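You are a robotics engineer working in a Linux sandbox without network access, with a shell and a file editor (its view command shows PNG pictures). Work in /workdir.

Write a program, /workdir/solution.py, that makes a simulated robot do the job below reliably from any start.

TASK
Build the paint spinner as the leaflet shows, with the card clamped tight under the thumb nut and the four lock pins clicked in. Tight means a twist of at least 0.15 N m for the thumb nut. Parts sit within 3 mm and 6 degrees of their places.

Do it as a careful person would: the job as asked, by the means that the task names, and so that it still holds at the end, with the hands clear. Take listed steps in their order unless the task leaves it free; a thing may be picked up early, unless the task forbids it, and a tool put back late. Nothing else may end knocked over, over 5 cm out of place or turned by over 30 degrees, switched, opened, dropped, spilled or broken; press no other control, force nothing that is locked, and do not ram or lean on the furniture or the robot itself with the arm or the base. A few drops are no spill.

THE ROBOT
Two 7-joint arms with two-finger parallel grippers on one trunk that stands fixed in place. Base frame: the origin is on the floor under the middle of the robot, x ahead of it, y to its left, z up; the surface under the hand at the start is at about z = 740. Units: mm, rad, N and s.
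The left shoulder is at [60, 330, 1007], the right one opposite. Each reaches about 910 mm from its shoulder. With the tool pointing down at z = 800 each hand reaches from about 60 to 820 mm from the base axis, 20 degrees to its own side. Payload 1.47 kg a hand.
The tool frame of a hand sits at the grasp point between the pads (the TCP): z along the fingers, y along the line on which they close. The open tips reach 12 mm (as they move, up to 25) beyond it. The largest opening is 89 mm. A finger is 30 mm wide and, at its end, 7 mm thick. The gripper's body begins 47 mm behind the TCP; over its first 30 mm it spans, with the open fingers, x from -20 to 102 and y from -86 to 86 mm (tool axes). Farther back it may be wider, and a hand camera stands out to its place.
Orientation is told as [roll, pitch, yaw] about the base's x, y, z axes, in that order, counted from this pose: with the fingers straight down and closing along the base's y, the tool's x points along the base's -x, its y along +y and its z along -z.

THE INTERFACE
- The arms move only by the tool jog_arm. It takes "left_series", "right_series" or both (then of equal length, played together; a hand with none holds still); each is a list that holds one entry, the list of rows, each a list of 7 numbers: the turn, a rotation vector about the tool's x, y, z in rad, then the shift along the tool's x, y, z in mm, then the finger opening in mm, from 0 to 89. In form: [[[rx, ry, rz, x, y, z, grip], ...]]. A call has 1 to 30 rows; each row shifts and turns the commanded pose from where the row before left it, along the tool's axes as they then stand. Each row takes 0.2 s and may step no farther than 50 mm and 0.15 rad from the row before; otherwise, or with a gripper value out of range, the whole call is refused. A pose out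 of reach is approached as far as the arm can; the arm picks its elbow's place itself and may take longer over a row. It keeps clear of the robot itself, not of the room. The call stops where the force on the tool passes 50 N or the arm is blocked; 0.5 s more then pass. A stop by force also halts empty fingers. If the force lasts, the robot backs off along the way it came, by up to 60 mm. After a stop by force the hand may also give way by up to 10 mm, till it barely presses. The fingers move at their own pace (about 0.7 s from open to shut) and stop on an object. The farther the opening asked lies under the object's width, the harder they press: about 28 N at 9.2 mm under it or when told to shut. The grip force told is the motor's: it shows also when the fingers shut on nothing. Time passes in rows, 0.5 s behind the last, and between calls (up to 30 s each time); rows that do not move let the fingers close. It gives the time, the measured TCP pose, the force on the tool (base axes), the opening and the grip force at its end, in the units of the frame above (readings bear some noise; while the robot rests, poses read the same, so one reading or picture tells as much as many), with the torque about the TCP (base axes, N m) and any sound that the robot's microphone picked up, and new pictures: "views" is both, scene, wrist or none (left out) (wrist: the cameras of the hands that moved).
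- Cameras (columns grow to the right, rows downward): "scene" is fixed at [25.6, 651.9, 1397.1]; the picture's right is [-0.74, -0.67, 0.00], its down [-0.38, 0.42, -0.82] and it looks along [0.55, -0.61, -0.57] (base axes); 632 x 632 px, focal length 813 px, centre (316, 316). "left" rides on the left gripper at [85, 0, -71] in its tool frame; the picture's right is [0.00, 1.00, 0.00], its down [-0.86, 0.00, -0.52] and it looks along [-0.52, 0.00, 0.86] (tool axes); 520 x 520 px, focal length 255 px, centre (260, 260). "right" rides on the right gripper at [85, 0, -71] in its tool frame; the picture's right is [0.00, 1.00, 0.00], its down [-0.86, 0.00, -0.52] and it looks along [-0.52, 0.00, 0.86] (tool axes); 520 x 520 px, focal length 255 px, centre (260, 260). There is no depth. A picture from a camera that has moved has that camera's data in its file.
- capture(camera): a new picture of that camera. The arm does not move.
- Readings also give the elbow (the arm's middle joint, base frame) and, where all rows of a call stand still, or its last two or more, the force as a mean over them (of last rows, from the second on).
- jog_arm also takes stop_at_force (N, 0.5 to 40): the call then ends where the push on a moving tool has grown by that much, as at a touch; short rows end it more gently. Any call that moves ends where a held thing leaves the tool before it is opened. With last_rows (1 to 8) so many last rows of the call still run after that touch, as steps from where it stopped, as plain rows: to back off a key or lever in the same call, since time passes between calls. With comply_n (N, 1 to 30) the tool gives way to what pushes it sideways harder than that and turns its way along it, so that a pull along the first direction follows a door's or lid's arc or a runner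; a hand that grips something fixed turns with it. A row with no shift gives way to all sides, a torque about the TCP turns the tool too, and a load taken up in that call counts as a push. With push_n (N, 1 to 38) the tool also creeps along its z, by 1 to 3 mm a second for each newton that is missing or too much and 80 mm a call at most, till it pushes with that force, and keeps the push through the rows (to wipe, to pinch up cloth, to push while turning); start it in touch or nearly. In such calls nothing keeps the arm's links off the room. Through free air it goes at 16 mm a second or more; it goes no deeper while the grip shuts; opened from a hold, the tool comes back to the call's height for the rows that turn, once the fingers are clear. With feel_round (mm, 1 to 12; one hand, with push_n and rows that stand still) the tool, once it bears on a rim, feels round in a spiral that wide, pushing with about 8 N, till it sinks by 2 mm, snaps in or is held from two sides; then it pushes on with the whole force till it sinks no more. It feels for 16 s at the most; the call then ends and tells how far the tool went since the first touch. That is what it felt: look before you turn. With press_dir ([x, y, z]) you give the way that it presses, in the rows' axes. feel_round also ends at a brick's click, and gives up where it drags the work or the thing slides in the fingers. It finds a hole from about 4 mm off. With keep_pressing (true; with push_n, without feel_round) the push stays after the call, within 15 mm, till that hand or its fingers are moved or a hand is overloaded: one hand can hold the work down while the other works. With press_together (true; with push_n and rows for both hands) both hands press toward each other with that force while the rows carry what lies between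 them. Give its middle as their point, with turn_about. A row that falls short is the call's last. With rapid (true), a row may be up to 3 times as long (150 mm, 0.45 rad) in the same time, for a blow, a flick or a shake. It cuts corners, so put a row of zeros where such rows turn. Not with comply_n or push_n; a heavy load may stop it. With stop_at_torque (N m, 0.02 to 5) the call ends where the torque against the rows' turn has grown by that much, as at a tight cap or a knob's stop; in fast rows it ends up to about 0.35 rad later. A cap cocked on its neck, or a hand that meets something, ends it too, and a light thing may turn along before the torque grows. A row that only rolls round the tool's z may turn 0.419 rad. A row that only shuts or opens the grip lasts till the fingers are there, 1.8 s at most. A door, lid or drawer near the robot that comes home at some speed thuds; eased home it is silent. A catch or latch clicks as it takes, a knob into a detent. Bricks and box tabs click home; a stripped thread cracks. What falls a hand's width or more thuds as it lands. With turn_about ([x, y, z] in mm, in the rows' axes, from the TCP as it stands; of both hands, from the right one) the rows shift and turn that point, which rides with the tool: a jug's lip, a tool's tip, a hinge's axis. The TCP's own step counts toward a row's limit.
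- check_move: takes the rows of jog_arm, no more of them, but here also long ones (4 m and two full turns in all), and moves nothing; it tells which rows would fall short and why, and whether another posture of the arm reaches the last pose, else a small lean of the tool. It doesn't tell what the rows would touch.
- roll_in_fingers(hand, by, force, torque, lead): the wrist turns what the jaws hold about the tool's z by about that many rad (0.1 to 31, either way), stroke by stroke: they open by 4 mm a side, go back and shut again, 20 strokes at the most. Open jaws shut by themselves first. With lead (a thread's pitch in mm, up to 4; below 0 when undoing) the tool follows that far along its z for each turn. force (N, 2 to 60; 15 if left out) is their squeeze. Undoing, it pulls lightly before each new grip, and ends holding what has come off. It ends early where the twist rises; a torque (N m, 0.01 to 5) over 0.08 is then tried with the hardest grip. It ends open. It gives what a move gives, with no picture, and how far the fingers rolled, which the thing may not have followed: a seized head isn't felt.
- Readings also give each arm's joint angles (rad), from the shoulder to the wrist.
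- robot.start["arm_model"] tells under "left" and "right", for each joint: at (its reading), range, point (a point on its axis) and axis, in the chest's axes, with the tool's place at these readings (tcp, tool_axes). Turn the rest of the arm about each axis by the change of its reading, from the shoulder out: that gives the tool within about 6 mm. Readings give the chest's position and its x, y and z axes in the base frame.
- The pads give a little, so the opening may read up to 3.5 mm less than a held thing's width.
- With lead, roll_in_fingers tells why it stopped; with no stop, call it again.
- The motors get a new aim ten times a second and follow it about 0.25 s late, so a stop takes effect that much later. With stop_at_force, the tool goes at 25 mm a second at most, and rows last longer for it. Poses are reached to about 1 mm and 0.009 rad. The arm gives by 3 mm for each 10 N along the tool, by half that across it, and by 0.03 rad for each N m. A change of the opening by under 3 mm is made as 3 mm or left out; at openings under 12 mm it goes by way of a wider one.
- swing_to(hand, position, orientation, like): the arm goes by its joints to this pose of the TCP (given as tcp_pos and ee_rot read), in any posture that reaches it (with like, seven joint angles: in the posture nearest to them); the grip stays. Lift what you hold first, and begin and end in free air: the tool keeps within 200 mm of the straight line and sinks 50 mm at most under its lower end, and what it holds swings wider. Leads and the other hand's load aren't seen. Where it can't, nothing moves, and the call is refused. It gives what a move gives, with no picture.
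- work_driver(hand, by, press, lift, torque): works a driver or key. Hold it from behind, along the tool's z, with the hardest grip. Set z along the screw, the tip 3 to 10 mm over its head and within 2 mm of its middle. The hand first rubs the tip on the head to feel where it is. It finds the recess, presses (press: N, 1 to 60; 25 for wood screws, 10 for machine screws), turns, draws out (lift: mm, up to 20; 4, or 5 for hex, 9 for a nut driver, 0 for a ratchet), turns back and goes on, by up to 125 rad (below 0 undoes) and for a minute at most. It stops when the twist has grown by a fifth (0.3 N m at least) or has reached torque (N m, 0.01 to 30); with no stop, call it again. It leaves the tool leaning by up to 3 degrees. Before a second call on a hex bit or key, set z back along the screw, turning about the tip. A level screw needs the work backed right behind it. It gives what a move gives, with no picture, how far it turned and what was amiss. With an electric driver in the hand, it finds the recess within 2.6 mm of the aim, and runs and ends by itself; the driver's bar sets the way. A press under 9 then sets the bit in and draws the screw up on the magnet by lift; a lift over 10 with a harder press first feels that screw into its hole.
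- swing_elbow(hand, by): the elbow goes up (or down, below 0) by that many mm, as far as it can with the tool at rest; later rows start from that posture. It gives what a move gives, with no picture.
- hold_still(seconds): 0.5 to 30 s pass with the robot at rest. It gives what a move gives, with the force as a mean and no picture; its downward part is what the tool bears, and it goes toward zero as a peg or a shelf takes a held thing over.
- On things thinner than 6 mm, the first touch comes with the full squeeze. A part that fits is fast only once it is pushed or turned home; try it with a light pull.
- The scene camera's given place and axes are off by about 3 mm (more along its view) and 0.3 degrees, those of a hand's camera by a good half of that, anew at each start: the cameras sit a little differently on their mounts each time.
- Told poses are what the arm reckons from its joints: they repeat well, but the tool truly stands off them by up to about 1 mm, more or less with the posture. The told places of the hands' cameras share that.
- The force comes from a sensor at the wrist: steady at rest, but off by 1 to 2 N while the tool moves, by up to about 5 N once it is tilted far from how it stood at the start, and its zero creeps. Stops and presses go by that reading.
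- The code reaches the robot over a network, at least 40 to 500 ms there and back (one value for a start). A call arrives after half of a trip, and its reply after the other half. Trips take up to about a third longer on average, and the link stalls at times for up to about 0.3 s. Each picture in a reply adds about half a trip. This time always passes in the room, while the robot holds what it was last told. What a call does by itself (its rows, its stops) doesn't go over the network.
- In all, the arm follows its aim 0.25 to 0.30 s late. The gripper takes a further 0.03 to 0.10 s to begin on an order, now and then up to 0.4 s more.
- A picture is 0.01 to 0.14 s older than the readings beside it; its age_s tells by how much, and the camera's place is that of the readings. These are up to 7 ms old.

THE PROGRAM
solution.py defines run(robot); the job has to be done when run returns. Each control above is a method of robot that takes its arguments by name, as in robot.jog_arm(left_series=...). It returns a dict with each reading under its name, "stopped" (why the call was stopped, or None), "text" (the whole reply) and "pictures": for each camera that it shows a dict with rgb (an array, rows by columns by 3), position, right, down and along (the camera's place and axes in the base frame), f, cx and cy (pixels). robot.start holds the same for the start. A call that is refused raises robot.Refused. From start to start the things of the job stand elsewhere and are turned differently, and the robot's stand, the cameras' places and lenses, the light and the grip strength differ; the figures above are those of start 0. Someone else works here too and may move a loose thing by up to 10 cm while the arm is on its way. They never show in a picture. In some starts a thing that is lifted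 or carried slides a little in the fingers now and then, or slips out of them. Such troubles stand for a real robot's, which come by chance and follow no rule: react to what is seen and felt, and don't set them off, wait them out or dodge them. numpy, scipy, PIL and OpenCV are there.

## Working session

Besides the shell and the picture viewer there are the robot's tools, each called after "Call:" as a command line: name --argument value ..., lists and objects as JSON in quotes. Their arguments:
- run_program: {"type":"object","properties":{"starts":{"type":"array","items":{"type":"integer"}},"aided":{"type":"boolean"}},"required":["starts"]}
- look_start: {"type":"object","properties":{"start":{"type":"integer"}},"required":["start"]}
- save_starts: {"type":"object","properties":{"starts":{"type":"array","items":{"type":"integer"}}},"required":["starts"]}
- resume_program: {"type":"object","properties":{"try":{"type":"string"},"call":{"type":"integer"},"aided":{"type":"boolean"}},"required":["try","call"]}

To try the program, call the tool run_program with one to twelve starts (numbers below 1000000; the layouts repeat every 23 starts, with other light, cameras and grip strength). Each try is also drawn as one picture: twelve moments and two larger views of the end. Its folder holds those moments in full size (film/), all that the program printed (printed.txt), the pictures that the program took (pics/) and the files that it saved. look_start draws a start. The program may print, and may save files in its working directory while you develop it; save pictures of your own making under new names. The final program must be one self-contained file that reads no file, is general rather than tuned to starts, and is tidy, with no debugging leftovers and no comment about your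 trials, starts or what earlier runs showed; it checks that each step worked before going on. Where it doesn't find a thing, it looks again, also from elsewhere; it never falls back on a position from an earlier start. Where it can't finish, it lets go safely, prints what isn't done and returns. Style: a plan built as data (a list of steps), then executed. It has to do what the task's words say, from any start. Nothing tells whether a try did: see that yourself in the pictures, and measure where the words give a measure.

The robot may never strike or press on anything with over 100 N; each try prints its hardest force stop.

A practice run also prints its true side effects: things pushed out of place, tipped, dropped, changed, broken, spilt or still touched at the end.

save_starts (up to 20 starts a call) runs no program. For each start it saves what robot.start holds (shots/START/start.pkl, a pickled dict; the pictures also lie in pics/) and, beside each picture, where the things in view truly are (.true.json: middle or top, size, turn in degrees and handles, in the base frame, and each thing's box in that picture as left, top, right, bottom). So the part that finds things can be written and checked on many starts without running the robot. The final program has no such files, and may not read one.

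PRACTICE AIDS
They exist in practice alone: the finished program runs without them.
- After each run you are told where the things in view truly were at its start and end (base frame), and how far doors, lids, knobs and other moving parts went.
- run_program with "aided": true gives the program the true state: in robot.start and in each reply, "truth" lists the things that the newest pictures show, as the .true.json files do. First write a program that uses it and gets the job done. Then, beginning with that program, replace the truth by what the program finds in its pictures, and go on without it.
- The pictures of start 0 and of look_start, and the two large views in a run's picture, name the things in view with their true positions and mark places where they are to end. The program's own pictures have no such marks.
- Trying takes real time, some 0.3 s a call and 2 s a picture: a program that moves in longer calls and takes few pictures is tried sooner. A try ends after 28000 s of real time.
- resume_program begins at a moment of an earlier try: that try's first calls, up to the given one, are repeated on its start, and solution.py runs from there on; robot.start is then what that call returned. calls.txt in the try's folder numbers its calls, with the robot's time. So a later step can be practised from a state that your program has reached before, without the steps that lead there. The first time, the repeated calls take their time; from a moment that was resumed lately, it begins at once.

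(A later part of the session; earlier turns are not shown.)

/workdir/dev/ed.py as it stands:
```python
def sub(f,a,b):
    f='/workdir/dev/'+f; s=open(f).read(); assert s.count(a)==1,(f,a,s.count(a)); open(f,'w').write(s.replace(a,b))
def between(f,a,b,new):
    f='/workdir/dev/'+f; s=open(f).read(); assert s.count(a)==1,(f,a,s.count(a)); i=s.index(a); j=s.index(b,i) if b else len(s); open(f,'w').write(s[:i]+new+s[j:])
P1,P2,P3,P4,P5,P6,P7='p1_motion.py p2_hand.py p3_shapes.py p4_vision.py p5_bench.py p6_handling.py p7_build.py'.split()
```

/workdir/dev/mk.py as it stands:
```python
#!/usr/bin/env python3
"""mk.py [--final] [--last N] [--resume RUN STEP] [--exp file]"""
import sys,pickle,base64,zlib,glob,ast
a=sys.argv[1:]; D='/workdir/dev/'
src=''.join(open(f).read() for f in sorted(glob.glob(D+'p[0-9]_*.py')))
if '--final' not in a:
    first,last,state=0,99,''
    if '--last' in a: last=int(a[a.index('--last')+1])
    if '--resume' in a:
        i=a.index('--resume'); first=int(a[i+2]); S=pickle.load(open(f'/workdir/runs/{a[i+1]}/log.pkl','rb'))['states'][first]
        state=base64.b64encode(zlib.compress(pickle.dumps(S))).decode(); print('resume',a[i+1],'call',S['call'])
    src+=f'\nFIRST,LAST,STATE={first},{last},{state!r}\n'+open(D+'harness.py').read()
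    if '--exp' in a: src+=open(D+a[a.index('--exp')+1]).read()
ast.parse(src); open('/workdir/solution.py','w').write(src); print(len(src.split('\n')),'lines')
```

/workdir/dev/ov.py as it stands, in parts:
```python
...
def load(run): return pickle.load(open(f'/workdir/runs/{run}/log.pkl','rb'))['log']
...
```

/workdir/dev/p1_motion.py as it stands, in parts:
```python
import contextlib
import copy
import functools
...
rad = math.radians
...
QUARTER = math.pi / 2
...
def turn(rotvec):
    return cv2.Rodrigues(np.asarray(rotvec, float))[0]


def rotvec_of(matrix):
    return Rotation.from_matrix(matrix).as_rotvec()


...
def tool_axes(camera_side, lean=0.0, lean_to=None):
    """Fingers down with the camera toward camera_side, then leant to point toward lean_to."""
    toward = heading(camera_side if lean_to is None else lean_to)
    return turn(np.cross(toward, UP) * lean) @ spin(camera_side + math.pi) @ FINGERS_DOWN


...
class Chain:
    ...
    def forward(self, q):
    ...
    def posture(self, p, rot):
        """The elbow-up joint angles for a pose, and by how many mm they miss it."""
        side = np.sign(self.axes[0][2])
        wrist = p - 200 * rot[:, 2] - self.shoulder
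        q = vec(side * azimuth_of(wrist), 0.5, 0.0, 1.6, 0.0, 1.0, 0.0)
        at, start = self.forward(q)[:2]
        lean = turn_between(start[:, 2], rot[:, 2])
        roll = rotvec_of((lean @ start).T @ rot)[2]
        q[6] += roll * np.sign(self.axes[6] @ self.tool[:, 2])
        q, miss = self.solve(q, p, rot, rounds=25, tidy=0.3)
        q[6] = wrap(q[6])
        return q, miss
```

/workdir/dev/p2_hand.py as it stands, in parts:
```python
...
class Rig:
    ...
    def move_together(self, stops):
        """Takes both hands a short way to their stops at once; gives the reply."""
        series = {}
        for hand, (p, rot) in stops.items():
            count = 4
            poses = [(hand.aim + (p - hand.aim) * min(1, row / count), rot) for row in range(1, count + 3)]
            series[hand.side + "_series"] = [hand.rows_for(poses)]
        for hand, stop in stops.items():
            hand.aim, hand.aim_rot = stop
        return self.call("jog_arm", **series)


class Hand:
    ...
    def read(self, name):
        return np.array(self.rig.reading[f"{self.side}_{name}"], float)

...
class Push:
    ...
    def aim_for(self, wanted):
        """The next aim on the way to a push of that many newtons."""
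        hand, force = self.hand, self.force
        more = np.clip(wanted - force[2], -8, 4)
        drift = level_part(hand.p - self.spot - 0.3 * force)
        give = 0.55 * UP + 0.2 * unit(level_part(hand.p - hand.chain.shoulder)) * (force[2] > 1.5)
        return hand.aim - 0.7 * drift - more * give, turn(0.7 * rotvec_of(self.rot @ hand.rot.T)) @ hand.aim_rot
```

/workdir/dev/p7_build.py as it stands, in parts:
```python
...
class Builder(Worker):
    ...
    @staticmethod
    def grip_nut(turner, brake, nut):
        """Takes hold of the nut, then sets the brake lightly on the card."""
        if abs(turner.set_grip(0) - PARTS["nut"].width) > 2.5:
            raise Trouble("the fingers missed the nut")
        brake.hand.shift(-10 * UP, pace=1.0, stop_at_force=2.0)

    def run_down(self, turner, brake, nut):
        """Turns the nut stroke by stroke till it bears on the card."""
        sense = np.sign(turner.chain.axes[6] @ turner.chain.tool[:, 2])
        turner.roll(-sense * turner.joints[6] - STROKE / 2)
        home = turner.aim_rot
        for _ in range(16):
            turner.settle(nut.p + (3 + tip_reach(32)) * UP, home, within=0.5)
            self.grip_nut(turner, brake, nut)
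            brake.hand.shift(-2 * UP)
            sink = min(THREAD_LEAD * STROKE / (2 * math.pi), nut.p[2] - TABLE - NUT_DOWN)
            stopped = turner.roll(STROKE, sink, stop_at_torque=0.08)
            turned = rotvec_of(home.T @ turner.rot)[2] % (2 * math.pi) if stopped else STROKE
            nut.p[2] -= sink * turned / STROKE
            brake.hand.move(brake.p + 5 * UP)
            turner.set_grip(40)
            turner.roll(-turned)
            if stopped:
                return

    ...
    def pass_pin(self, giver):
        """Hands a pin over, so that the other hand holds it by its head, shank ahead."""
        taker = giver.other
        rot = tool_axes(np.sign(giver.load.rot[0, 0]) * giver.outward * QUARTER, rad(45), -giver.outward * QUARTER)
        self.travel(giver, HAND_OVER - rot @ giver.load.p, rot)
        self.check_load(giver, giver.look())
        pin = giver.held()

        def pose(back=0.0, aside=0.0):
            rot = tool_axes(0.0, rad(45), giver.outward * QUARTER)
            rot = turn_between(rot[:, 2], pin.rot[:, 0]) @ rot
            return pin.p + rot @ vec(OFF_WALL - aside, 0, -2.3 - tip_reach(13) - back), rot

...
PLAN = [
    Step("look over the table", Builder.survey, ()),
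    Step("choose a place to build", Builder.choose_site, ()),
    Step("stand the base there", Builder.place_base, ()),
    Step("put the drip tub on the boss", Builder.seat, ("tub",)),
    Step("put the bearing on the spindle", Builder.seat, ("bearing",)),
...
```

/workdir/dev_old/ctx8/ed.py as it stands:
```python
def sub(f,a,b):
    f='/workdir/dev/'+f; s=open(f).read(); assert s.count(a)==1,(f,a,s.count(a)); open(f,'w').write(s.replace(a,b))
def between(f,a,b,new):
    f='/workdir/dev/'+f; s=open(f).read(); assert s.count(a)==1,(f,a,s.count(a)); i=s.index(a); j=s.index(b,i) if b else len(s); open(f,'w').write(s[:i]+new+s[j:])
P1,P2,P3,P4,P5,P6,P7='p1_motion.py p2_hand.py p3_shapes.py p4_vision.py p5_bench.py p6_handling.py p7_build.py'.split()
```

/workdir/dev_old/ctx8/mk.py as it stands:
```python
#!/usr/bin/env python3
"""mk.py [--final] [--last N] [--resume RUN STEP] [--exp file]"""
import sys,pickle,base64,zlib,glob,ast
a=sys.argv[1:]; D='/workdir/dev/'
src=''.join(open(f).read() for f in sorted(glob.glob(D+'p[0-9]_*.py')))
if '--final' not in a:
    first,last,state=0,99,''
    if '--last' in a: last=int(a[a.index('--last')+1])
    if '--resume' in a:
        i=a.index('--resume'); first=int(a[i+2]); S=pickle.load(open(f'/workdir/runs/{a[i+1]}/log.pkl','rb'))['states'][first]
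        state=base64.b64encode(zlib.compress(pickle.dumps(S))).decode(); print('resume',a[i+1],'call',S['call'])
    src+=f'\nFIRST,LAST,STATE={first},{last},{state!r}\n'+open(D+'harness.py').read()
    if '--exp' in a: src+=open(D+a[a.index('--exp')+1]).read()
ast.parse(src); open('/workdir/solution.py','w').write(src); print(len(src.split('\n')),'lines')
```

```bash
cd /workdir/dev; cat > _e.py <<'EOF'
from ed import *
sub(P1,"import contextlib\n",'''"""Builds the paint spinner with two arms.

The hand cameras find each part by fitting its shape to its colour. PLAN, at the end, lists the
steps; each one checks its result by sight or by touch and is tried again if it did not work.
Units: mm, rad, N and s, in the base frame.
"""
import contextlib
''')
sub(P1,"at, start = self.forward(q)[:2]","start = self.forward(q)[1]")
sub(P2,"""            count = 4
            poses = [(hand.aim + (p - hand.aim) * min(1, row / count), rot) for row in range(1, count + 3)]
""","""            poses = [(hand.aim + (p - hand.aim) * share, rot) for share in (0.25, 0.5, 0.75, 1, 1, 1)]
""")
sub(P2,"""        return hand.aim - 0.7 * drift - more * give, turn(0.7 * rotvec_of(self.rot @ hand.rot.T)) @ hand.aim_rot
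""","""        righting = turn(0.7 * rotvec_of(self.rot @ hand.rot.T))
        return hand.aim - 0.7 * drift - more * give, righting @ hand.aim_rot
""")
sub(P7,"""        rot = tool_axes(np.sign(giver.load.rot[0, 0]) * giver.outward * QUARTER, rad(45), -giver.outward * QUARTER)
""","""        outward = giver.outward * QUARTER
        rot = tool_axes(np.sign(giver.load.rot[0, 0]) * outward, rad(45), -outward)
""")
sub(P7,"rot = tool_axes(0.0, rad(45), giver.outward * QUARTER)","rot = tool_axes(0.0, rad(45), outward)")
sub(P7,"def grip_nut(turner, brake, nut):","def grip_nut(turner, brake):")
s=open('/workdir/dev/'+P7).read().replace("self.grip_nut(turner, brake, nut)","self.grip_nut(turner, brake)"); open('/workdir/dev/'+P7,'w').write(s)
EOF
python3 _e.py; cat harness.py; ./mk.py || python3 mk.py
```

```text
# ================= DEV HARNESS =================
import pickle, base64, zlib, traceback, time as _time
np.set_printoptions(precision=2, suppress=True, linewidth=200)
_T=open('trace.txt','w'); _LOG=[]; _N=[0]; _TRUTH={}; _B=[None]; _STATES={}
_NAMES={'spinner base':'base','drip tub':'tub','thrust bearing':'bearing','spinner platter':'platter','spin card':'card','thumb nut':'nut','splash collar':'collar','lock pin':'pin'}
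def tr(*a): print(*a,file=_T); _T.flush()
def _pk(t): return None if t is None else (t.kind,t.p.copy(),t.rot.copy(),t.quality)
def _un(d):
    if d is None: return None
    t=Thing(d[0],d[1],d[2]); t.quality=d[3]; return t
_call=Rig.call
def _call2(s,name,**k):
    r=_call(s,name,**k); _N[0]+=1
    new={}
    for t in r.get('truth') or []: new.setdefault(_NAMES.get(t['name'],t['name']),[]).append(t)
    _TRUTH.update(new)
    extra=[l for l in r['text'].split('\n') if l and not l.startswith(('left_','right_','time_s','chest','left joints','right joints','pictures'))]
    if name not in('capture','hold_still'):
        for h in s.hands:
            if h.side+'_series' in k or k.get('hand')==h.side:
                fr=[f.name for f in traceback.extract_stack()[:-1] if f.name not in('jog','_call2','play','<module>','run','carry_out','_carry','_run_code','move')][-3:]
                tr('   %d %.0fs %s %s p%s w%.1f F%s T%s q%s'%(_N[0],s.reading['time_s'],h.side[0],'>'.join(fr),h.p,h.opening,h.read('force'),h.read('wrist_torque'),np.round(h.joints,1)),' | '.join(extra).replace('the force on the tool changed by as much as was asked','F').replace("the commanded pose now lies on the row's line, as far along as the tool got",'')[:120])
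    return r
Rig.call=_call2
_look=Hand.look
def _look2(h):
    v=_look(h); v.tag=len(_LOG)
    _LOG.append(dict(call=_N[0],side=h.side,eye=v.eye,axes=v.axes,f=v.f,centre=v.centre,hand=(h.p,h.rot,h.opening),fits=[],truth=h.rig.reading.get('truth'),by=[f.name for f in traceback.extract_stack()[:-1]][-2:]))
    tr('  look #%d call %d %s q%s'%(v.tag,_N[0],h.side,h.joints))
    return v
Hand.look=_look2
def _err(t):
    c=_TRUTH.get(t.kind)
    if not c: return ''
    c=min(c,key=lambda c:length(t.p[:2]-c['centre'][:2]))
    m=t.p-0.65*t.rot[:,0] if t.kind=='pin' else t.p+t.rot[:,2]*t.shape.whole.top/2
    return ' err %s tilt%s'%(np.round(m-c['centre'],1),c['tilt'])+(' dyaw %.1f'%math.degrees(wrap(t.yaw-rad(c['yaw']),t.shape.period)) if t.shape.period else '')
_fit=fit
def fit(views,guess,*a,**k):
    t=_fit(views,guess,*a,**k); by=[f.name for f in traceback.extract_stack()[:-1] if f.name!='<listcomp>'][-2:]
    if by[-1] not in('search','find_leaflet') and t.kind in SHAPES:
        for v in views:
            if hasattr(v,'tag'): _LOG[v.tag]['fits'].append((_pk(t),_pk(guess),zlib.compress(np.packbits(v.hidden).tobytes()),by[-1]))
        if by[0]!='measure_around': tr('     fit %s %s p%s moved %s turned %.1f tilt %.1f q%.2f%s'%(by[-1],t.kind,t.p,t.p-guess.p,math.degrees(angle_between(t.rot,guess.rot)),math.degrees(t.tilt),t.quality,_err(t)))
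    return t
def _state(b):
    return dict(call=_N[0],things=[_pk(t) for t in b.bench.things],built=[_pk(t) for t in b.bench.built],low=b.bench.low,high=b.bench.high,site=b.site,
        hands=[dict(mount=h.mount,grip=h.grip,load=_pk(h.load),load_width=h.load_width,aim=h.aim,aim_rot=h.aim_rot) for h in b.hands],start=b._start)
_carry_out=carry_out
def carry_out(b,step):
    i=PLAN.index(step)
    if i<FIRST: return True
    if i>LAST: return True
    _STATES[i]=_state(b); t0=_time.time()
    tr('== STEP %d %s (call %d)'%(i,step.name,_N[0]))
    ok=_carry_out(b,step)
    tr('== end %d ok=%s call %d t=%.0f real %.0f'%(i,ok,_N[0],b.rig.reading['time_s'],_time.time()-t0))
    _STATES[i+1]=_state(b)
    if i==0:
        for t in b.bench.things: tr('   thing',t.kind,t.p,'yaw %.0f q%.2f'%(math.degrees(t.yaw),t.quality),_err(t))
    if i==1: tr('   site',b.site)
    return ok
_print=print
def print(*a,**k):
    if 'file' not in k: _print('[%d]'%_N[0],' '.join(map(str,a)).replace('click a pin into the ','').replace('put the ','')[:100]); _print('!!',*a,file=_T)
    else: _print(*a,**k)
_Builder_init=Builder.__init__
def _init(b,robot):
    S=pickle.loads(zlib.decompress(base64.b64decode(STATE))) if STATE else None
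    if S:
        class R:
            def __getattr__(s,n): return getattr(robot,n)
        r=R(); r.start={**S['start'],**robot.start,'pictures':S['start']['pictures']}; _Builder_init(b,r); b._start=S['start']; _N[0]=S['call']
        b.bench.things=[_un(t) for t in S['things']]; b.bench.built=[_un(t) for t in S['built']]; b.bench.low,b.bench.high,b.site=S['low'],S['high'],S['site']
        for h,d in zip(b.hands,S['hands']): h.__dict__.update(d); h.load=_un(d['load'])
        if b.site is not None: b.keep_free=[Thing("site",b.site,shape=Shape("dark",[prism(circle(135),0,90)]))]
    else:
        _Builder_init(b,robot); s=robot.start
        b._start={**{k:s[k] for k in('arm_model','chest position','chest axes')},'pictures':{h:{'position':list(s['pictures'][h]['position'])} for h in SIDES}}
    _B[0]=b
Builder.__init__=_init
_run=run
def run(robot):
    try:
        _run(robot)
        if 'experiment' in globals(): experiment(_B[0])
    except Exception: _print(traceback.format_exc()[-900:]); tr(traceback.format_exc())
    finally:
        pickle.dump(dict(log=_LOG,states=_STATES),open('log.pkl','wb'))
        _print('calls',_N[0],'time',_B[0].rig.reading['time_s'])

_rest=Hand.rest
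def _rest2(h,seconds=0.5):
    r=_rest(h,seconds)
    if traceback.extract_stack()[-2].name=='pull_tight':
        tr('      twist',h.read('wrist_torque'),'holder',h.other.read('force'),h.other.p)
    return r
Hand.rest=_rest2
2218 lines
```

```bash
cd /workdir; cat dev/p6_handling.py
```

```text
# ---------------------------------------------------------------- choosing where a hand works

# opening and width of the grip, height of the fingertips on the part, its height on the
# spinner, and how far above that it first meets the part below
Part = namedtuple("Part", "opening width tips seat entry")
PARTS = {
    "base": Part(50, 36.0, 25.0, 0.0, 0.0),
    "tub": Part(22, 4.6, 13.0, 22.0, 12.0),
    "bearing": Part(34, 23.6, 2.0, 34.0, 22.0),
    "platter": Part(24, 11.6, 19.0, 44.0, 12.0),
    "card": Part(20, 0.0, 0.0, 60.8, 17.0),
    "nut": Part(43, 31.8, 3.0, 73.0, 5.0),
    "collar": Part(22, 4.6, 21.0, 47.0, 5.5),
    "pin": Part(18, 4.8, -4.6, 56.5, PIN_SHANK),
    "standing pin": Part(16, 4.8, PIN_HEAD + 1.5, 0.0, 0.0),
    "bearing on edge": Part(38, 23.6, 3.0, 0.0, 0.0),
    "nut on edge": Part(43, 31.4, 6.0, 0.0, 0.0),
}
RINGS = ("tub", "collar")
EASY_STRETCH, FULL_STRETCH = 0.97, 0.99
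CRAMPED = {16: 0.0, 10: 3.0, 6: 10.0, 3: 30.0}
COMPASS = np.arange(24) * rad(15)


def strain(stretch):
    return 250 * max(0.0, stretch - 0.9, 4 * stretch - 3.81)


class Stance:
    """A pose in which a hand might work; it gets there from p + way_in."""

    def __init__(self, hand, p, rot, opening, cost=0.0, way_in=None, width=0.0, goal=None):
        self.hand, self.p, self.rot, self.opening = hand, p, rot, opening
        self.cost, self.width, self.goal = cost, width, goal
        self.way_in = 30 * UP if way_in is None else way_in

    def points(self):
        points = gripper_points(round(self.opening)) @ self.rot.T + self.p
        return np.vstack([points, points + self.way_in]) if self.way_in[2] < 20 else points

    def effort(self, limit):
        """Grows with the arm's stretch and twist; None if the pose is out of reach."""
        hand = self.hand
        stretch = max(hand.chain.stretch(p, self.rot) for p in (self.p, self.p + self.way_in))
        if stretch > limit or hand.chain.is_folded(self.p + self.way_in, self.rot):
            return None
        ahead = unit(level_part(self.p - hand.chain.shoulder))
        return (self.cost + strain(stretch) - 2.5 * self.rot[:, 0] @ ahead -
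                0.02 * hand.outward * self.p[1] - 10 * hand.is_at(self.p + self.way_in, self.rot, 12))

    def suits_joints(self):
        joints, miss = self.hand.chain.posture(self.p, self.rot)
        return miss < 2 and abs(joints[5]) > WRIST_BEND and abs(joints[6]) < 2.97


def ranked(stances, relief, penalty=lambda stance: 0.0, stretch=FULL_STRETCH):
    """The stances that are in reach and touch nothing, best first."""
    rated = []
    for stance in stances:
        effort = stance.effort(stretch)
        room = effort is not None and relief.room(stance.points())
        if room:
            rated.append((effort + CRAMPED[room] + penalty(stance), stance))
    rated.sort(key=lambda pair: pair[0])
    return (stance for _, stance in rated if stance.suits_joints())


def choose(stances, relief, **options):
    return next(ranked(stances, relief, **options), None)


def pinch(hand, thing, point, camera_side, lean, part, cost=0.0):
    """A grasp from above on a point of a thing, leaning about the line on which the jaws close."""
    rot = tool_axes(camera_side, lean)
    covered = thing.shape.top - part.tips if thing.kind in RINGS else 5.5
    ahead = min(30 * math.cos(lean), covered / max(math.tan(lean), 1e-3))
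    corner = point + part.tips * UP - heading(camera_side) * (ahead - covered * math.tan(lean)) / 2
    p = corner - rot @ vec(-15, 0, tip_reach(np.clip(19, part.width, part.opening)))
    rot = thing.rot @ rot
    way_in = -rot[:, 2] * (thing.shape.whole.top - part.tips + 20) / math.cos(lean)
    return Stance(hand, thing.p + thing.rot @ p, rot, part.opening, cost + 35 * lean, way_in, part.width)


def shank_grasps(hands, pin):
    """The grasps that leave a lying pin's head free for the other hand."""
    return [pinch(hand, pin, vec(16.5, 0, 0), side, 0.0, PARTS["pin"], cost)
            for hand in hands for side, cost in ((math.pi, 0), (0.0, 10))]


def grasps(hands, thing, leans=(0, 14, 28, 42)):
    """All the ways to take a thing from above."""
    part = PARTS[thing.kind]
    if thing.kind in RINGS:
        holds = [(64.5 * heading(a + off), a + off + side * QUARTER, part, 10 * abs(off))
                 for a in COMPASS[::6] for off in (0, -0.3, 0.3) for side in (1, -1)]
    elif thing.kind == "pin":
        across, along = part._replace(opening=23, width=13), part._replace(opening=31, width=21)
        holds = ([(vec(-5.5, 0, 0), side, across, 0) for side in (0, math.pi)] +
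                 [(vec(-0.6, y, 0), side, along, 10 + 8 * abs(y))
                  for side in (QUARTER, -QUARTER) for y in (0, 4, -4)])
    else:
        sides = COMPASS[::6] if thing.kind == "base" else COMPASS[::12] if thing.shape.period else COMPASS
        holds = [(np.zeros(3), side, part, 0) for side in sides]
    ways = [(0, rad(lean)) for lean in leans]
    if thing.shape.radius < 20 and 0 in leans:
        ways += [(9, 0.0), (-9, 0.0)]
    return [pinch(hand, thing, point + off * heading(side), side, lean, grip, cost + abs(off))
            for hand in hands for point, side, grip, cost in holds for off, lean in ways]


upright_grasps = functools.partial(grasps, leans=(0,))
steep_grasps = functools.partial(grasps, leans=(42,))


def placings(hand, kind, p, yaw=0.0, cost=0.0, step=rad(30), lift=30.0):
    """The stances that put a hand's load level at p, in each turn that looks the same."""
    goals = [Thing(kind, p, spin(yaw + a)) for a in np.arange(0, 6.28, step)]
    return [Stance(hand, *hand.pose_for(goal), hand.load_width + 10, cost, lift * UP, goal=goal)
            for goal in goals]


def distance_to(thing, p):
    """How far a point on the table is from a thing's outline."""
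    hull = cv2.convexHull(thing.whole().corners()[:, :2].astype(np.float32))
    return -cv2.pointPolygonTest(hull, (float(p[0]), float(p[1])), True)


# ---------------------------------------------------------------- handling things

# x, y to the hand's own side, z and lean in degrees of the poses that overlook the table
OUTLOOKS = ((470, 260, 1020, 12), (660, 220, 1020, 28))
CLOSER_OUTLOOKS = ((440, 380, 930, 10), (620, 380, 930, 20), (700, 200, 950, 35),
                   (560, 90, 930, 10), (420, 130, 930, 0))
ROUTES = ((30, False), (55, False), (80, False), (110, False), (80, True), (110, True),
          (150, False), (150, True), (210, True))
FEELING_ROUND = ((0, 0), (1, 0), (-1, 0), (0, 1), (0, -1), (2, 0), (-2, 0),
                 (1, 1), (-1, -1), (1, -1), (-1, 1), (3, 0), (-3, 0))


def outlook(hand, x, y, z, lean):
    return vec(x, y * hand.outward, z), tool_axes(0.0, rad(lean))


class Worker:
    """Finds, takes, carries and puts down things."""

    def __init__(self, robot):
        self.rig = Rig(robot)
        self.hands = self.rig.hands
        self.bench = Bench(self.hands)
        self.keep_free = []
        self.in_the_works = []

    def way(self, hand, p, rot):
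        """Poses that take a hand up, over everything on the table, and down to a pose."""
        body = gripper_points(round(hand.opening if hand.load else hand.grip))
        if hand.load:
            body = np.vstack([body, hand.load.whole().corners()])
        relief = self.bench.relief(including=body @ hand.aim_rot.T + hand.aim)
        for margin, (height, round_about) in itertools.product((10, 3), ROUTES):
            start, end = (vec(*at[:2], max(at[2], TABLE + height - (body @ axes[2]).min()))
                          for at, axes in ((hand.aim, hand.aim_rot), (p, rot)))
            detour = [(vec(min(at[0], 580), *at[1:]), axes)
                      for at, axes in ((start, hand.aim_rot), (end, rot)) if round_about]
            poses = hand.route([(start, hand.aim_rot)] * 3 + detour + [(end, rot)])
            across = [(at, axes) for at, axes in poses if at[2] > min(start[2], end[2]) - 0.1
                      and (at[2] > start[2] - 0.1 or length((at - start)[:2]) > 0.1)]
            if all(relief.room(body @ axes.T + at - 12 * UP) >= margin for at, axes in across):
                return poses + poses_between((end, rot), (p, rot), 25.0)
        raise Trouble(f"the {hand.side} hand has no free way")

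    def travel(self, hand, p, rot):
        """Takes a hand to a pose; it turns by its joints where rows would wind the arm up."""
        if hand.rot[:, 2] @ rot[:, 2] < math.cos(rad(50)):
            with contextlib.suppress(Refusal):
                self.swing_over(hand, p, rot)
        hand.follow(self.way(hand, p, rot))
        if angle_between(hand.rot, rot) > 0.15:
            self.swing_over(hand, p, rot)
            hand.follow(self.way(hand, p, rot))

    def swing_over(self, hand, p, rot):
        """Lifts a hand well clear and swings it to above a pose."""
        start, end = (vec(min(at[0], 580), at[1], max(at[2], TABLE + 210)) for at in (hand.aim, p))
        hand.follow(self.way(hand, start, hand.aim_rot))
        hand.swing(end, rot)

    def park(self, hand):
        """Takes a hand out of the other's way, and untwists its arm."""
        pose = outlook(hand, 500, 420, 960, 0)
        if not hand.is_at(*pose, within=20):
            self.travel(hand, *pose)
        if hand.twisted:
            hand.swing(*pose)

    def overlook(self, hand, outlooks):
        views = []
        for place in outlooks:
            self.travel(hand, *outlook(hand, *place))
            views.append(hand.look())
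        return views

    def find(self, kind):
        """A loose thing of a kind; looks again, from more and more places, if none is known."""
        for outlooks in (OUTLOOKS, CLOSER_OUTLOOKS):
            for hand in self.hands:
                if not self.bench.of(kind) and not self.bench.upset():
                    self.park(hand.other)
                    self.bench.review(self.overlook(hand, outlooks))
            if self.bench.of(kind):
                return self.bench.of(kind)[0]
            if self.bench.upset():
                raise Trouble(f"the {kind} does not lie flat")
            if outlooks is OUTLOOKS and self.bench.of("platter") and kind in ("bearing", "pin"):
                self.set_aside(self.bench.of("platter")[0])
        raise Trouble(f"the {kind} is not to be seen")

    def look_over(self, hand, p):
        """Brings what is known of the things round a place up to date."""
        self.travel(hand, vec(min(p[0] - 20, 660), p[1], TABLE + 210), tool_axes(0.0, rad(20)))
        self.bench.review([hand.look()])

    def sight(self, hand, thing):
        """Measures a thing and its neighbours from close by; looks round if it isn't as it was."""
        view = hand.look()
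        there = self.bench.measure(view, thing)
        if self.bench.lies_otherwise(view, thing):
            raise Trouble(f"the {thing.kind} does not lie as it seemed")
        if not there:
            self.bench.things.remove(thing)
            self.look_over(hand, thing.p)
            raise Trouble(f"the {thing.kind} is not where it was")
        self.bench.measure_around(view, thing)

    def inspect(self, hand, thing):
        """Sights a thing from right above."""
        self.park(hand.other)
        hand.grip = 0.0
        self.travel(hand, thing.p + vec(-55, 0, 100), tool_axes(0.0))
        self.sight(hand, thing)

    def make_way(self, stances, but=()):
        """The best of the stances, after setting aside what has to go for it."""
        stance = choose(stances, self.bench.relief(self.bench.all(but)))
        if stance:
            return stance
        loose = [thing for thing in self.bench.things
                 if thing.kind in MOVABLE and thing not in (*but, *self.in_the_works)]
        reliefs = {thing: self.bench.relief([thing]) for thing in loose}

        def blockers(stance):
            points = stance.points()
            return [thing for thing in loose if reliefs[thing].room(points) < 6]

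        stance = choose(stances, self.bench.relief(self.bench.all([*but, *loose])),
                        penalty=lambda stance: 40 * len(blockers(stance)))
        if not stance:
            raise Trouble("no hand can get at it")
        points = stance.points()
        lane = Thing("lane", np.zeros(3), shape=Shape("dark", [points[points[:, 2] < TABLE + 70]]))
        for thing in blockers(stance):
            self.set_aside(thing, keep_free=[lane])
        return stance

    def take(self, thing, ways=grasps, hands=None):
        """Picks a thing up; gives the hand that holds it."""
        self.in_the_works.append(thing)
        hand = None
        for _ in range(6):
            stance = self.make_way(ways(hands or self.hands, thing), but=[thing])
            above = stance.p + stance.way_in
            if stance.hand is hand and hand.is_at(above, stance.rot, within=8):
                break
            hand = stance.hand
            self.park(hand.other)
            hand.grip = stance.opening
            self.travel(hand, above, stance.rot)
            self.sight(hand, thing)
        else:
            raise Trouble(f"the {thing.kind} looks different each time")
        self.in_the_works.remove(thing)
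        hand.grip = stance.opening
        hand.settle(above, stance.rot, within=1.0)
        if hand.move(stance.p, pace=5.0, stop_at_force=5.0):
            hand.move(above, pace=15.0)
            raise Trouble(f"the fingers met something at the {thing.kind}")
        hand.settle(stance.p, stance.rot, within=0.8)
        if abs(hand.set_grip(0) - stance.width) > 2.5:
            hand.set_grip(stance.opening)
            hand.move(above, pace=15.0)
            raise Trouble(f"the fingers missed the {thing.kind}")
        self.bench.handled.add(thing.kind)
        centring = hand.rot[:, 1] * (hand.rot[:, 1] @ (hand.p - stance.p))
        self.note_load(hand, thing.at(thing.p + centring))
        self.bench.things.remove(thing)
        hand.shift(22 * UP, pace=8.0)
        self.feel_load(hand)
        return hand

    def take_for(self, thing, ways, takers):
        """Picks a thing up in one of these ways, first moving it to where that can be done."""
        if not choose(ways(takers, thing), self.bench.relief(self.bench.fixed())):
            thing = self.set_aside(thing, ways=ways, takers=takers)
        return self.take(thing, ways, takers)

    @staticmethod
    def feel_load(hand):
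        if hand.opening < hand.load_width - 3.0:
            kind, hand.load = hand.load.kind, None
            raise Trouble(f"the {kind} slipped out of the fingers")

    @staticmethod
    def note_load(hand, thing):
        """Measures how a thing sits in the fingers that have just shut on it."""
        view = hand.look()
        seen = fit([view], thing, (2, 0.6, 0, 0, 0, 0), (5, 3, 2, 2), hand.rot)
        if thing.kind in RINGS:
            askew = fit([view], thing, (4, 4, 4, 0.05, 0.05, 0.08), (12, 8, 5, 3, 2, 2))
            seen = askew if askew.quality > seen.quality + 0.15 else seen
        hand.hold(seen if seen.quality > 0.3 else thing)
        hand.load_width, hand.load.quality = hand.opening, seen.quality

    def check_load(self, hand, view):
        """Corrects from a view how far the load has slid down in the fingers, or turned in them."""
        self.feel_load(hand)
        load, clear = hand.held(), hand.load.quality
        side = hand.rot[:, 1]
        across = unit(np.cross(side, UP))
        frame = np.c_[across, side, np.cross(across, side)]
        seen = max((fit([view], load.at(load.p - slid * frame[:, 2]), (0.05, 0.2, 3, 0, 0, 0),
                        (5, 3, 2, 2), frame) for slid in (0, 3, 6, 9)),
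                   key=lambda found: found.quality - 0.01 * length(found.p - load.p))
        if seen.quality < 0.6 * clear:
            seen = fit([view], load, (6, 0.6, 6, 0.01, 0.2, 0.05), (20, 12, 6, 3, 2, 2), frame)
        if seen.quality > max(0.3, 0.6 * clear) and length(seen.p - load.p) > 1.0:
            hand.hold(seen)
            hand.load.quality = clear

    @staticmethod
    def let_go(hand, way_out=None):
        """Opens the fingers and draws them back; gives the thing as it was left."""
        thing = hand.held()
        hand.set_grip(max(hand.opening + 10, 13))
        hand.load = None
        hand.shift(-40 * hand.rot[:, 2] if way_out is None else way_out, pace=10.0)
        return thing

    def set_down(self, hand, stance):
        """Puts the load on the table."""
        if not stance:
            raise Trouble(f"there is no room for the {hand.load.kind}")
        self.travel(hand, stance.p + stance.way_in, stance.rot)
        view = hand.look()
        self.check_load(hand, view)
        self.bench.review([view])
        if not self.bench.relief().room(stance.goal.whole().corners() + 2 * UP):
            raise Trouble(f"something lies where the {hand.load.kind} was to go")
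        p, rot = hand.pose_for(stance.goal)
        hand.settle(p + 8 * UP, rot, within=0.6)
        hand.shift(-16 * UP, pace=1.5, stop_at_force=3.0)
        self.feel_load(hand)
        thing = stance.goal.at(vec(*self.let_go(hand).p[:2], stance.goal.p[2]))
        self.bench.things.append(thing)
        return thing

    def places_for(self, hand, radius, keep_free, takers):
        """The handiest free places for a hand's load, each after its cost."""
        thing, places = hand.held(), []
        for xy, room in self.bench.free_spots(radius, [*self.keep_free, *keep_free]):
            p = vec(*xy, level_of(thing.kind))
            stretch = min(taker.chain.stretch(p + 70 * UP, FINGERS_DOWN) for taker in takers)
            beyond = max(0.0, stretch - 0.92, hand.chain.stretch(p + 50 * UP, hand.rot) - 1.03)
            if stretch > 0.45:
                places.append((max(0.0, 65 - room) + 0.06 * thing.distance(p) + 2000 * beyond, p))
        return sorted(places, key=lambda place: place[0])[:60]

    def put_aside(self, hand, keep_free=(), ways=grasps, takers=None):
        """Puts the load on a free place where one of the takers gets at it in one of the ways."""
        takers, relief = takers or self.hands, self.bench.relief()
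        stances = [stance
                   for cost, p in self.places_for(hand, hand.load.shape.whole.radius, keep_free, takers)
                   for stance in placings(hand, hand.load.kind, p, cost=cost, step=rad(45))]
        return self.set_down(hand, next((stance for stance in ranked(stances, relief)
                                         if choose(ways(takers, stance.goal), relief)), None))

    def lay_down(self, hand):
        """Lets a load down on a free place with the hand tipped back, so that it ends up lying."""
        body = np.vstack([gripper_points(round(hand.opening)), hand.load.whole().corners()])
        places, stances = self.places_for(hand, hand.load.shape.radius + 20, (), [hand]), []
        for rot in (tool_axes(side, rad(-22)) for side in COMPASS[::3]):
            offset = (8 - (body @ rot[2]).min()) * UP - level_part(rot @ hand.load.p)
            stances += [Stance(hand, vec(*p[:2], TABLE) + offset, rot, 20, cost) for cost, p in places]
        stance = choose(stances, self.bench.relief())
        if not stance:
            raise Trouble(f"there is no room for the {hand.load.kind}")
        self.park(hand.other)
        self.travel(hand, stance.p, stance.rot)
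        hand.shift(-6 * UP, pace=1.5, stop_at_force=2.0)
        self.look_over(hand, self.let_go(hand).p)

    def set_aside(self, thing, keep_free=(), **next_use):
        return self.put_aside(self.take(thing), [thing.at(thing.p), *keep_free], **next_use)

    def lower_in(self, hand, goal, entry, engaged=3.0, force=3.0):
        """Lowers the load toward its goal, feeling round for the way in.

        It is in when it has sunk by engaged below the entry.
        """
        for along, across in FEELING_ROUND:
            p, rot = hand.pose_for(goal)
            ahead = unit(level_part(rot[:, 0]))
            hand.settle(p + along * ahead + across * np.cross(UP, ahead) + (entry + 2.5) * UP, rot)
            if not hand.shift(-8 * UP, pace=0.5, stop_at_force=force, comply_n=1.0):
                hand.shift(-(entry - 2) * UP, pace=1.0, stop_at_force=force, comply_n=1.0)
            self.feel_load(hand)
            if hand.held().p[2] > goal.p[2] + entry - engaged and goal.kind != "card":
                self.check_load(hand, hand.look())
            if hand.held().p[2] < goal.p[2] + entry - engaged:
                return
            hand.shift(4 * UP, pace=2.0)
        raise Trouble(f"the {goal.kind} does not go in")
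```

```bash
cd /workdir; cat dev/p5_bench.py
```

```text
# ---------------------------------------------------------------- the table and what is on it

COUNTS = {"tub": 1, "collar": 1, "base": 1, "card": 1, "platter": 1, "pin holder": 1,
          "platter rest": 1, "nut": 1, "pin": 4, "bearing": 1}
MOVABLE = ("base", "tub", "bearing", "platter", "nut", "collar", "pin")
UPSET = {"pin": "standing pin", "bearing": "bearing on edge", "nut": "nut on edge"}
OTHERWISE = {**UPSET, **{upset: flat for flat, upset in UPSET.items()}}
LEVELS = {"card": 18.0, "pin": 6.6}
MAY_LEAN = (12, 12, 6, 0.06, 0.06, 0.5)


def level_of(kind):
    return TABLE + LEVELS.get(kind, 0.0)


class Relief:
    """The heights of things on a grid over the table, widened by several margins."""

    CELL, CORNER, SIZE = 2.0, vec(100, -1000), (1000, 550)
    MARGINS = (16, 10, 6, 3)

    def __init__(self, things, limits):
        self.heights = np.full(self.SIZE, np.inf, np.float32)
        (x0, y0), (x1, y1) = self.cells(np.array(limits))
        self.heights[y0:y1, x0:x1] = TABLE + 0.4
        solids = []
        for thing in things:
            corners = thing.whole().corners()
            solids += [corners[solid] for solid in thing.shape.whole.solids]
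        for solid in sorted(solids, key=lambda solid: solid[:, 2].max()):
            cv2.fillConvexPoly(self.heights, cv2.convexHull(self.cells(solid)), solid[:, 2].max() + 2)
        self.widened = {margin: cv2.dilate(self.heights, cv2.getStructuringElement(
            cv2.MORPH_ELLIPSE, (2 * (margin // 2) + 1,) * 2)) for margin in self.MARGINS}

    def cells(self, points):
        cells = np.round((points[..., :2] - self.CORNER) / self.CELL).astype(np.int32)
        return np.clip(cells, 0, (self.SIZE[1] - 1, self.SIZE[0] - 1)).astype(np.int32)

    def room(self, points):
        """The widest margin that the points keep from everything; 0 if they keep none."""
        x, y = self.cells(points).T
        return next((margin for margin in self.MARGINS
                     if (points[:, 2] > self.widened[margin][y, x]).all()), 0)


class Bench:
    """What is known of the table: things lie about on it, built is the spinner so far.

    handled are the kinds of things that have been picked up, and so may have fallen.
    """

    def __init__(self, hands):
        self.hands = hands
        self.things, self.built, self.handled = [], [], set()
        self.low, self.high = vec(300, -600), vec(1000, 600)

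    def on_table(self, points):
        return ((points[..., :2] > self.low) & (points[..., :2] < self.high)).all(axis=-1)

    def of(self, kind):
        return [thing for thing in self.things if thing.kind == kind]

    def part(self, kind):
        return next((thing for thing in self.built if thing.kind == kind), None)

    def all(self, but=()):
        return [thing for thing in self.things + self.built if thing not in but]

    def fixed(self):
        """The things that are not to be moved out of a hand's way."""
        return [thing for thing in self.things if thing.kind not in MOVABLE] + self.built

    def loads(self):
        return [hand.held() for hand in self.hands if hand.load]

    def lacking(self, kind):
        known = [thing.kind for thing in self.all() + self.loads()]
        return COUNTS[kind] - known.count(kind) - known.count(UPSET.get(kind))

    def upset(self):
        """The things that don't lie as they should."""
        return [thing for thing in self.things if thing.kind in UPSET.values()]

    def relief(self, things=None, including=None):
        """The relief over the table and a little beyond it, far enough to include some points."""
        low, high = vec(Relief.CORNER[0], self.low[1] - 25), self.high + (0, 25)
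        if including is not None:
            low[1] = min(low[1], including[:, 1].min() - 13)
            high[1] = max(high[1], including[:, 1].max() + 13)
        return Relief(self.all() if things is None else things, (low, high))

    def review(self, views):
        """Forgets the things in whose place the table shows, and searches for those it lacks."""
        views = [view.behind(self.loads()) for view in views]
        self.things = [thing for thing in self.things if thing.kind not in COUNTS
                       or not any(is_gone(view, thing) for view in views)]
        for kind in COUNTS:
            self.search_for(views, kind, kind)
        for kind in self.handled & {*UPSET}:
            self.search_for(views, kind, UPSET[kind])

    def search_for(self, views, kind, looks):
        """Notes the things of a kind that are lacking and that the views show with these looks."""
        found = [(thing, view) for view in views if self.lacking(kind) > 0
                 for thing in search(view, looks, level_of(looks), self.on_table, self.all())]
        for thing, view in sorted(found, key=lambda pair: -pair[0].quality):
            if self.lacking(kind) > 0 and all(thing.distance(other.p) > 12 for other in self.of(looks)):
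                self.things.append(thing)
                if kind == "platter":
                    self.measure(view, thing)
                if kind == "card" and not self.of("card rest"):
                    self.things.append(Thing("card rest", vec(*thing.p[:2], TABLE)))

    def measure(self, view, thing):
        """Corrects a thing's pose from a view; tells whether the view shows it there."""
        neighbours = [other for other in self.all(but=[thing])
                      if other.whole().corners()[:, 2].max() > thing.corners()[:, 2].max() + 2]
        view = view.behind(neighbours + self.loads())
        freedom = MAY_LEAN if thing.kind == "platter" else ON_LEVEL
        model = Thing(thing.kind, thing.p, thing.rot, SHAPES.get(f"{thing.kind} from close by"))
        fits = [fit([view], guess, freedom, (8, 5, 3, 2, 2))
                for guess in (model, slide_onto(view, model, 20))]
        best = max(fits, key=lambda found: found.quality * shown(view, found))
        thing.quality = best.quality
        if best.quality < 0.4 or shown(view, best) < 0.2:
            return False
        thing.p, thing.rot = best.p, best.rot
        if thing.kind == "platter" and thing.tilt < rad(2.5):
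            foot = min((TABLE, TABLE + 8), key=lambda z: abs(z - thing.p[2]))
            if abs(foot - thing.p[2]) < 4:
                best = fit([view], Thing("platter", vec(*thing.p[:2], foot)), reaches=(6, 3, 2))
                thing.p, thing.rot = best.p, best.rot
        if thing.kind == "base":
            thing.rot = spin(boss_yaw(view, thing))
        return True

    def lies_otherwise(self, view, thing):
        """Whether a view shows a thing upset instead of flat, or the reverse; it is noted so, if it does."""
        kind = OTHERWISE.get(thing.kind)
        if not self.handled & {kind, thing.kind} or not kind:
            return False
        guess = slide_onto(view, Thing(kind, vec(*thing.p[:2], level_of(kind))), 30)
        other = fit([view], guess, reaches=(8, 5, 3, 2, 2))
        if other.quality < max(0.55, thing.quality + 0.1):
            return False
        self.things[self.things.index(thing)] = other
        return True

    def measure_around(self, view, middle):
        for thing in self.all(but=[middle, *self.built]):
            if thing.kind in COUNTS and thing.distance(middle.p) < 80 + thing.shape.radius:
                pixels = view.pixels(thing.corners())
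                if (view.sample(view.hidden, pixels[None], 1.0) < 0.5).mean() > 0.7:
                    self.measure(view, thing)

    def follow_spinner(self, view):
        """Corrects the spinner's place from a view; tells whether the view shows it there."""
        known = self.part("collar") or self.part("tub") or self.part("base")
        view = view.behind(self.loads())
        seen = fit([view], known, reaches=(8, 5, 3, 2, 2))
        if seen.quality < 0.4:
            seen = next(iter(search(view, known.kind, known.p[2], self.on_table, self.things)), None)
            if seen is None:
                return False
        if known.kind == "base" and seen.distance(known.p) > 3:
            seen.rot = spin(boss_yaw(view, seen))
        twist, old = spin(wrap(seen.yaw - known.yaw, QUARTER)), known.p
        for thing in self.built:
            thing.p, thing.rot = seen.p + twist @ (thing.p - old), twist @ thing.rot
        if known.kind == "tub" and not self.part("platter"):
            self.follow_boss(view)
        return True

    def follow_boss(self, view):
        """Corrects the spindle's place from the boss where it shows in the tub."""
        base, tub = self.part("base"), self.part("tub")
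        boss = Thing("boss", vec(*tub.p[:2], TABLE), tub.rot)
        covers = [Thing("spindle", boss.p, shape=Shape("grey", [SPINDLE])),
                  *filter(None, [self.part("bearing")])]
        boss = fit([view.behind(covers, grow=3)], boss, (3, 3, 0, 0, 0, 0.03), (5, 3, 2, 2))
        if boss.quality > 0.5:
            base.p = boss.p

    def mismatch(self, view, hole):
        """How far the tub's hole lies aside of this hole of the collar."""
        collar = self.part("collar")
        tub = Thing("tub", vec(*collar.p[:2], self.part("tub").p[2]), collar.rot)
        tub = fit([view.behind([collar, *self.loads()], grow=1)], tub, (2, 2, 0, 0, 0, 0.03), (4, 3, 2, 2))
        return level_part(tub.p + tub.rot @ collar.rot.T @ (hole - collar.p) - hole) * (tub.quality > 0.25)

    def free_spots(self, radius, keep_free):
        """Places with room for a thing, each with how far it is from all else."""
        relief = self.relief(self.all() + keep_free)
        x, y = np.meshgrid(*(np.arange(size) * relief.CELL for size in relief.SIZE[::-1]))
        places = np.dstack([x, y]) + relief.CORNER
        free = (relief.heights < TABLE + 1) & self.on_table(places - 15) & self.on_table(places + 15)
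        room = cv2.distanceTransform(free.astype(np.uint8), cv2.DIST_L2, 5) * relief.CELL - radius
        places, room = places[::8, ::8], room[::8, ::8]
        return zip(places[room > 12], room[room > 12])
```

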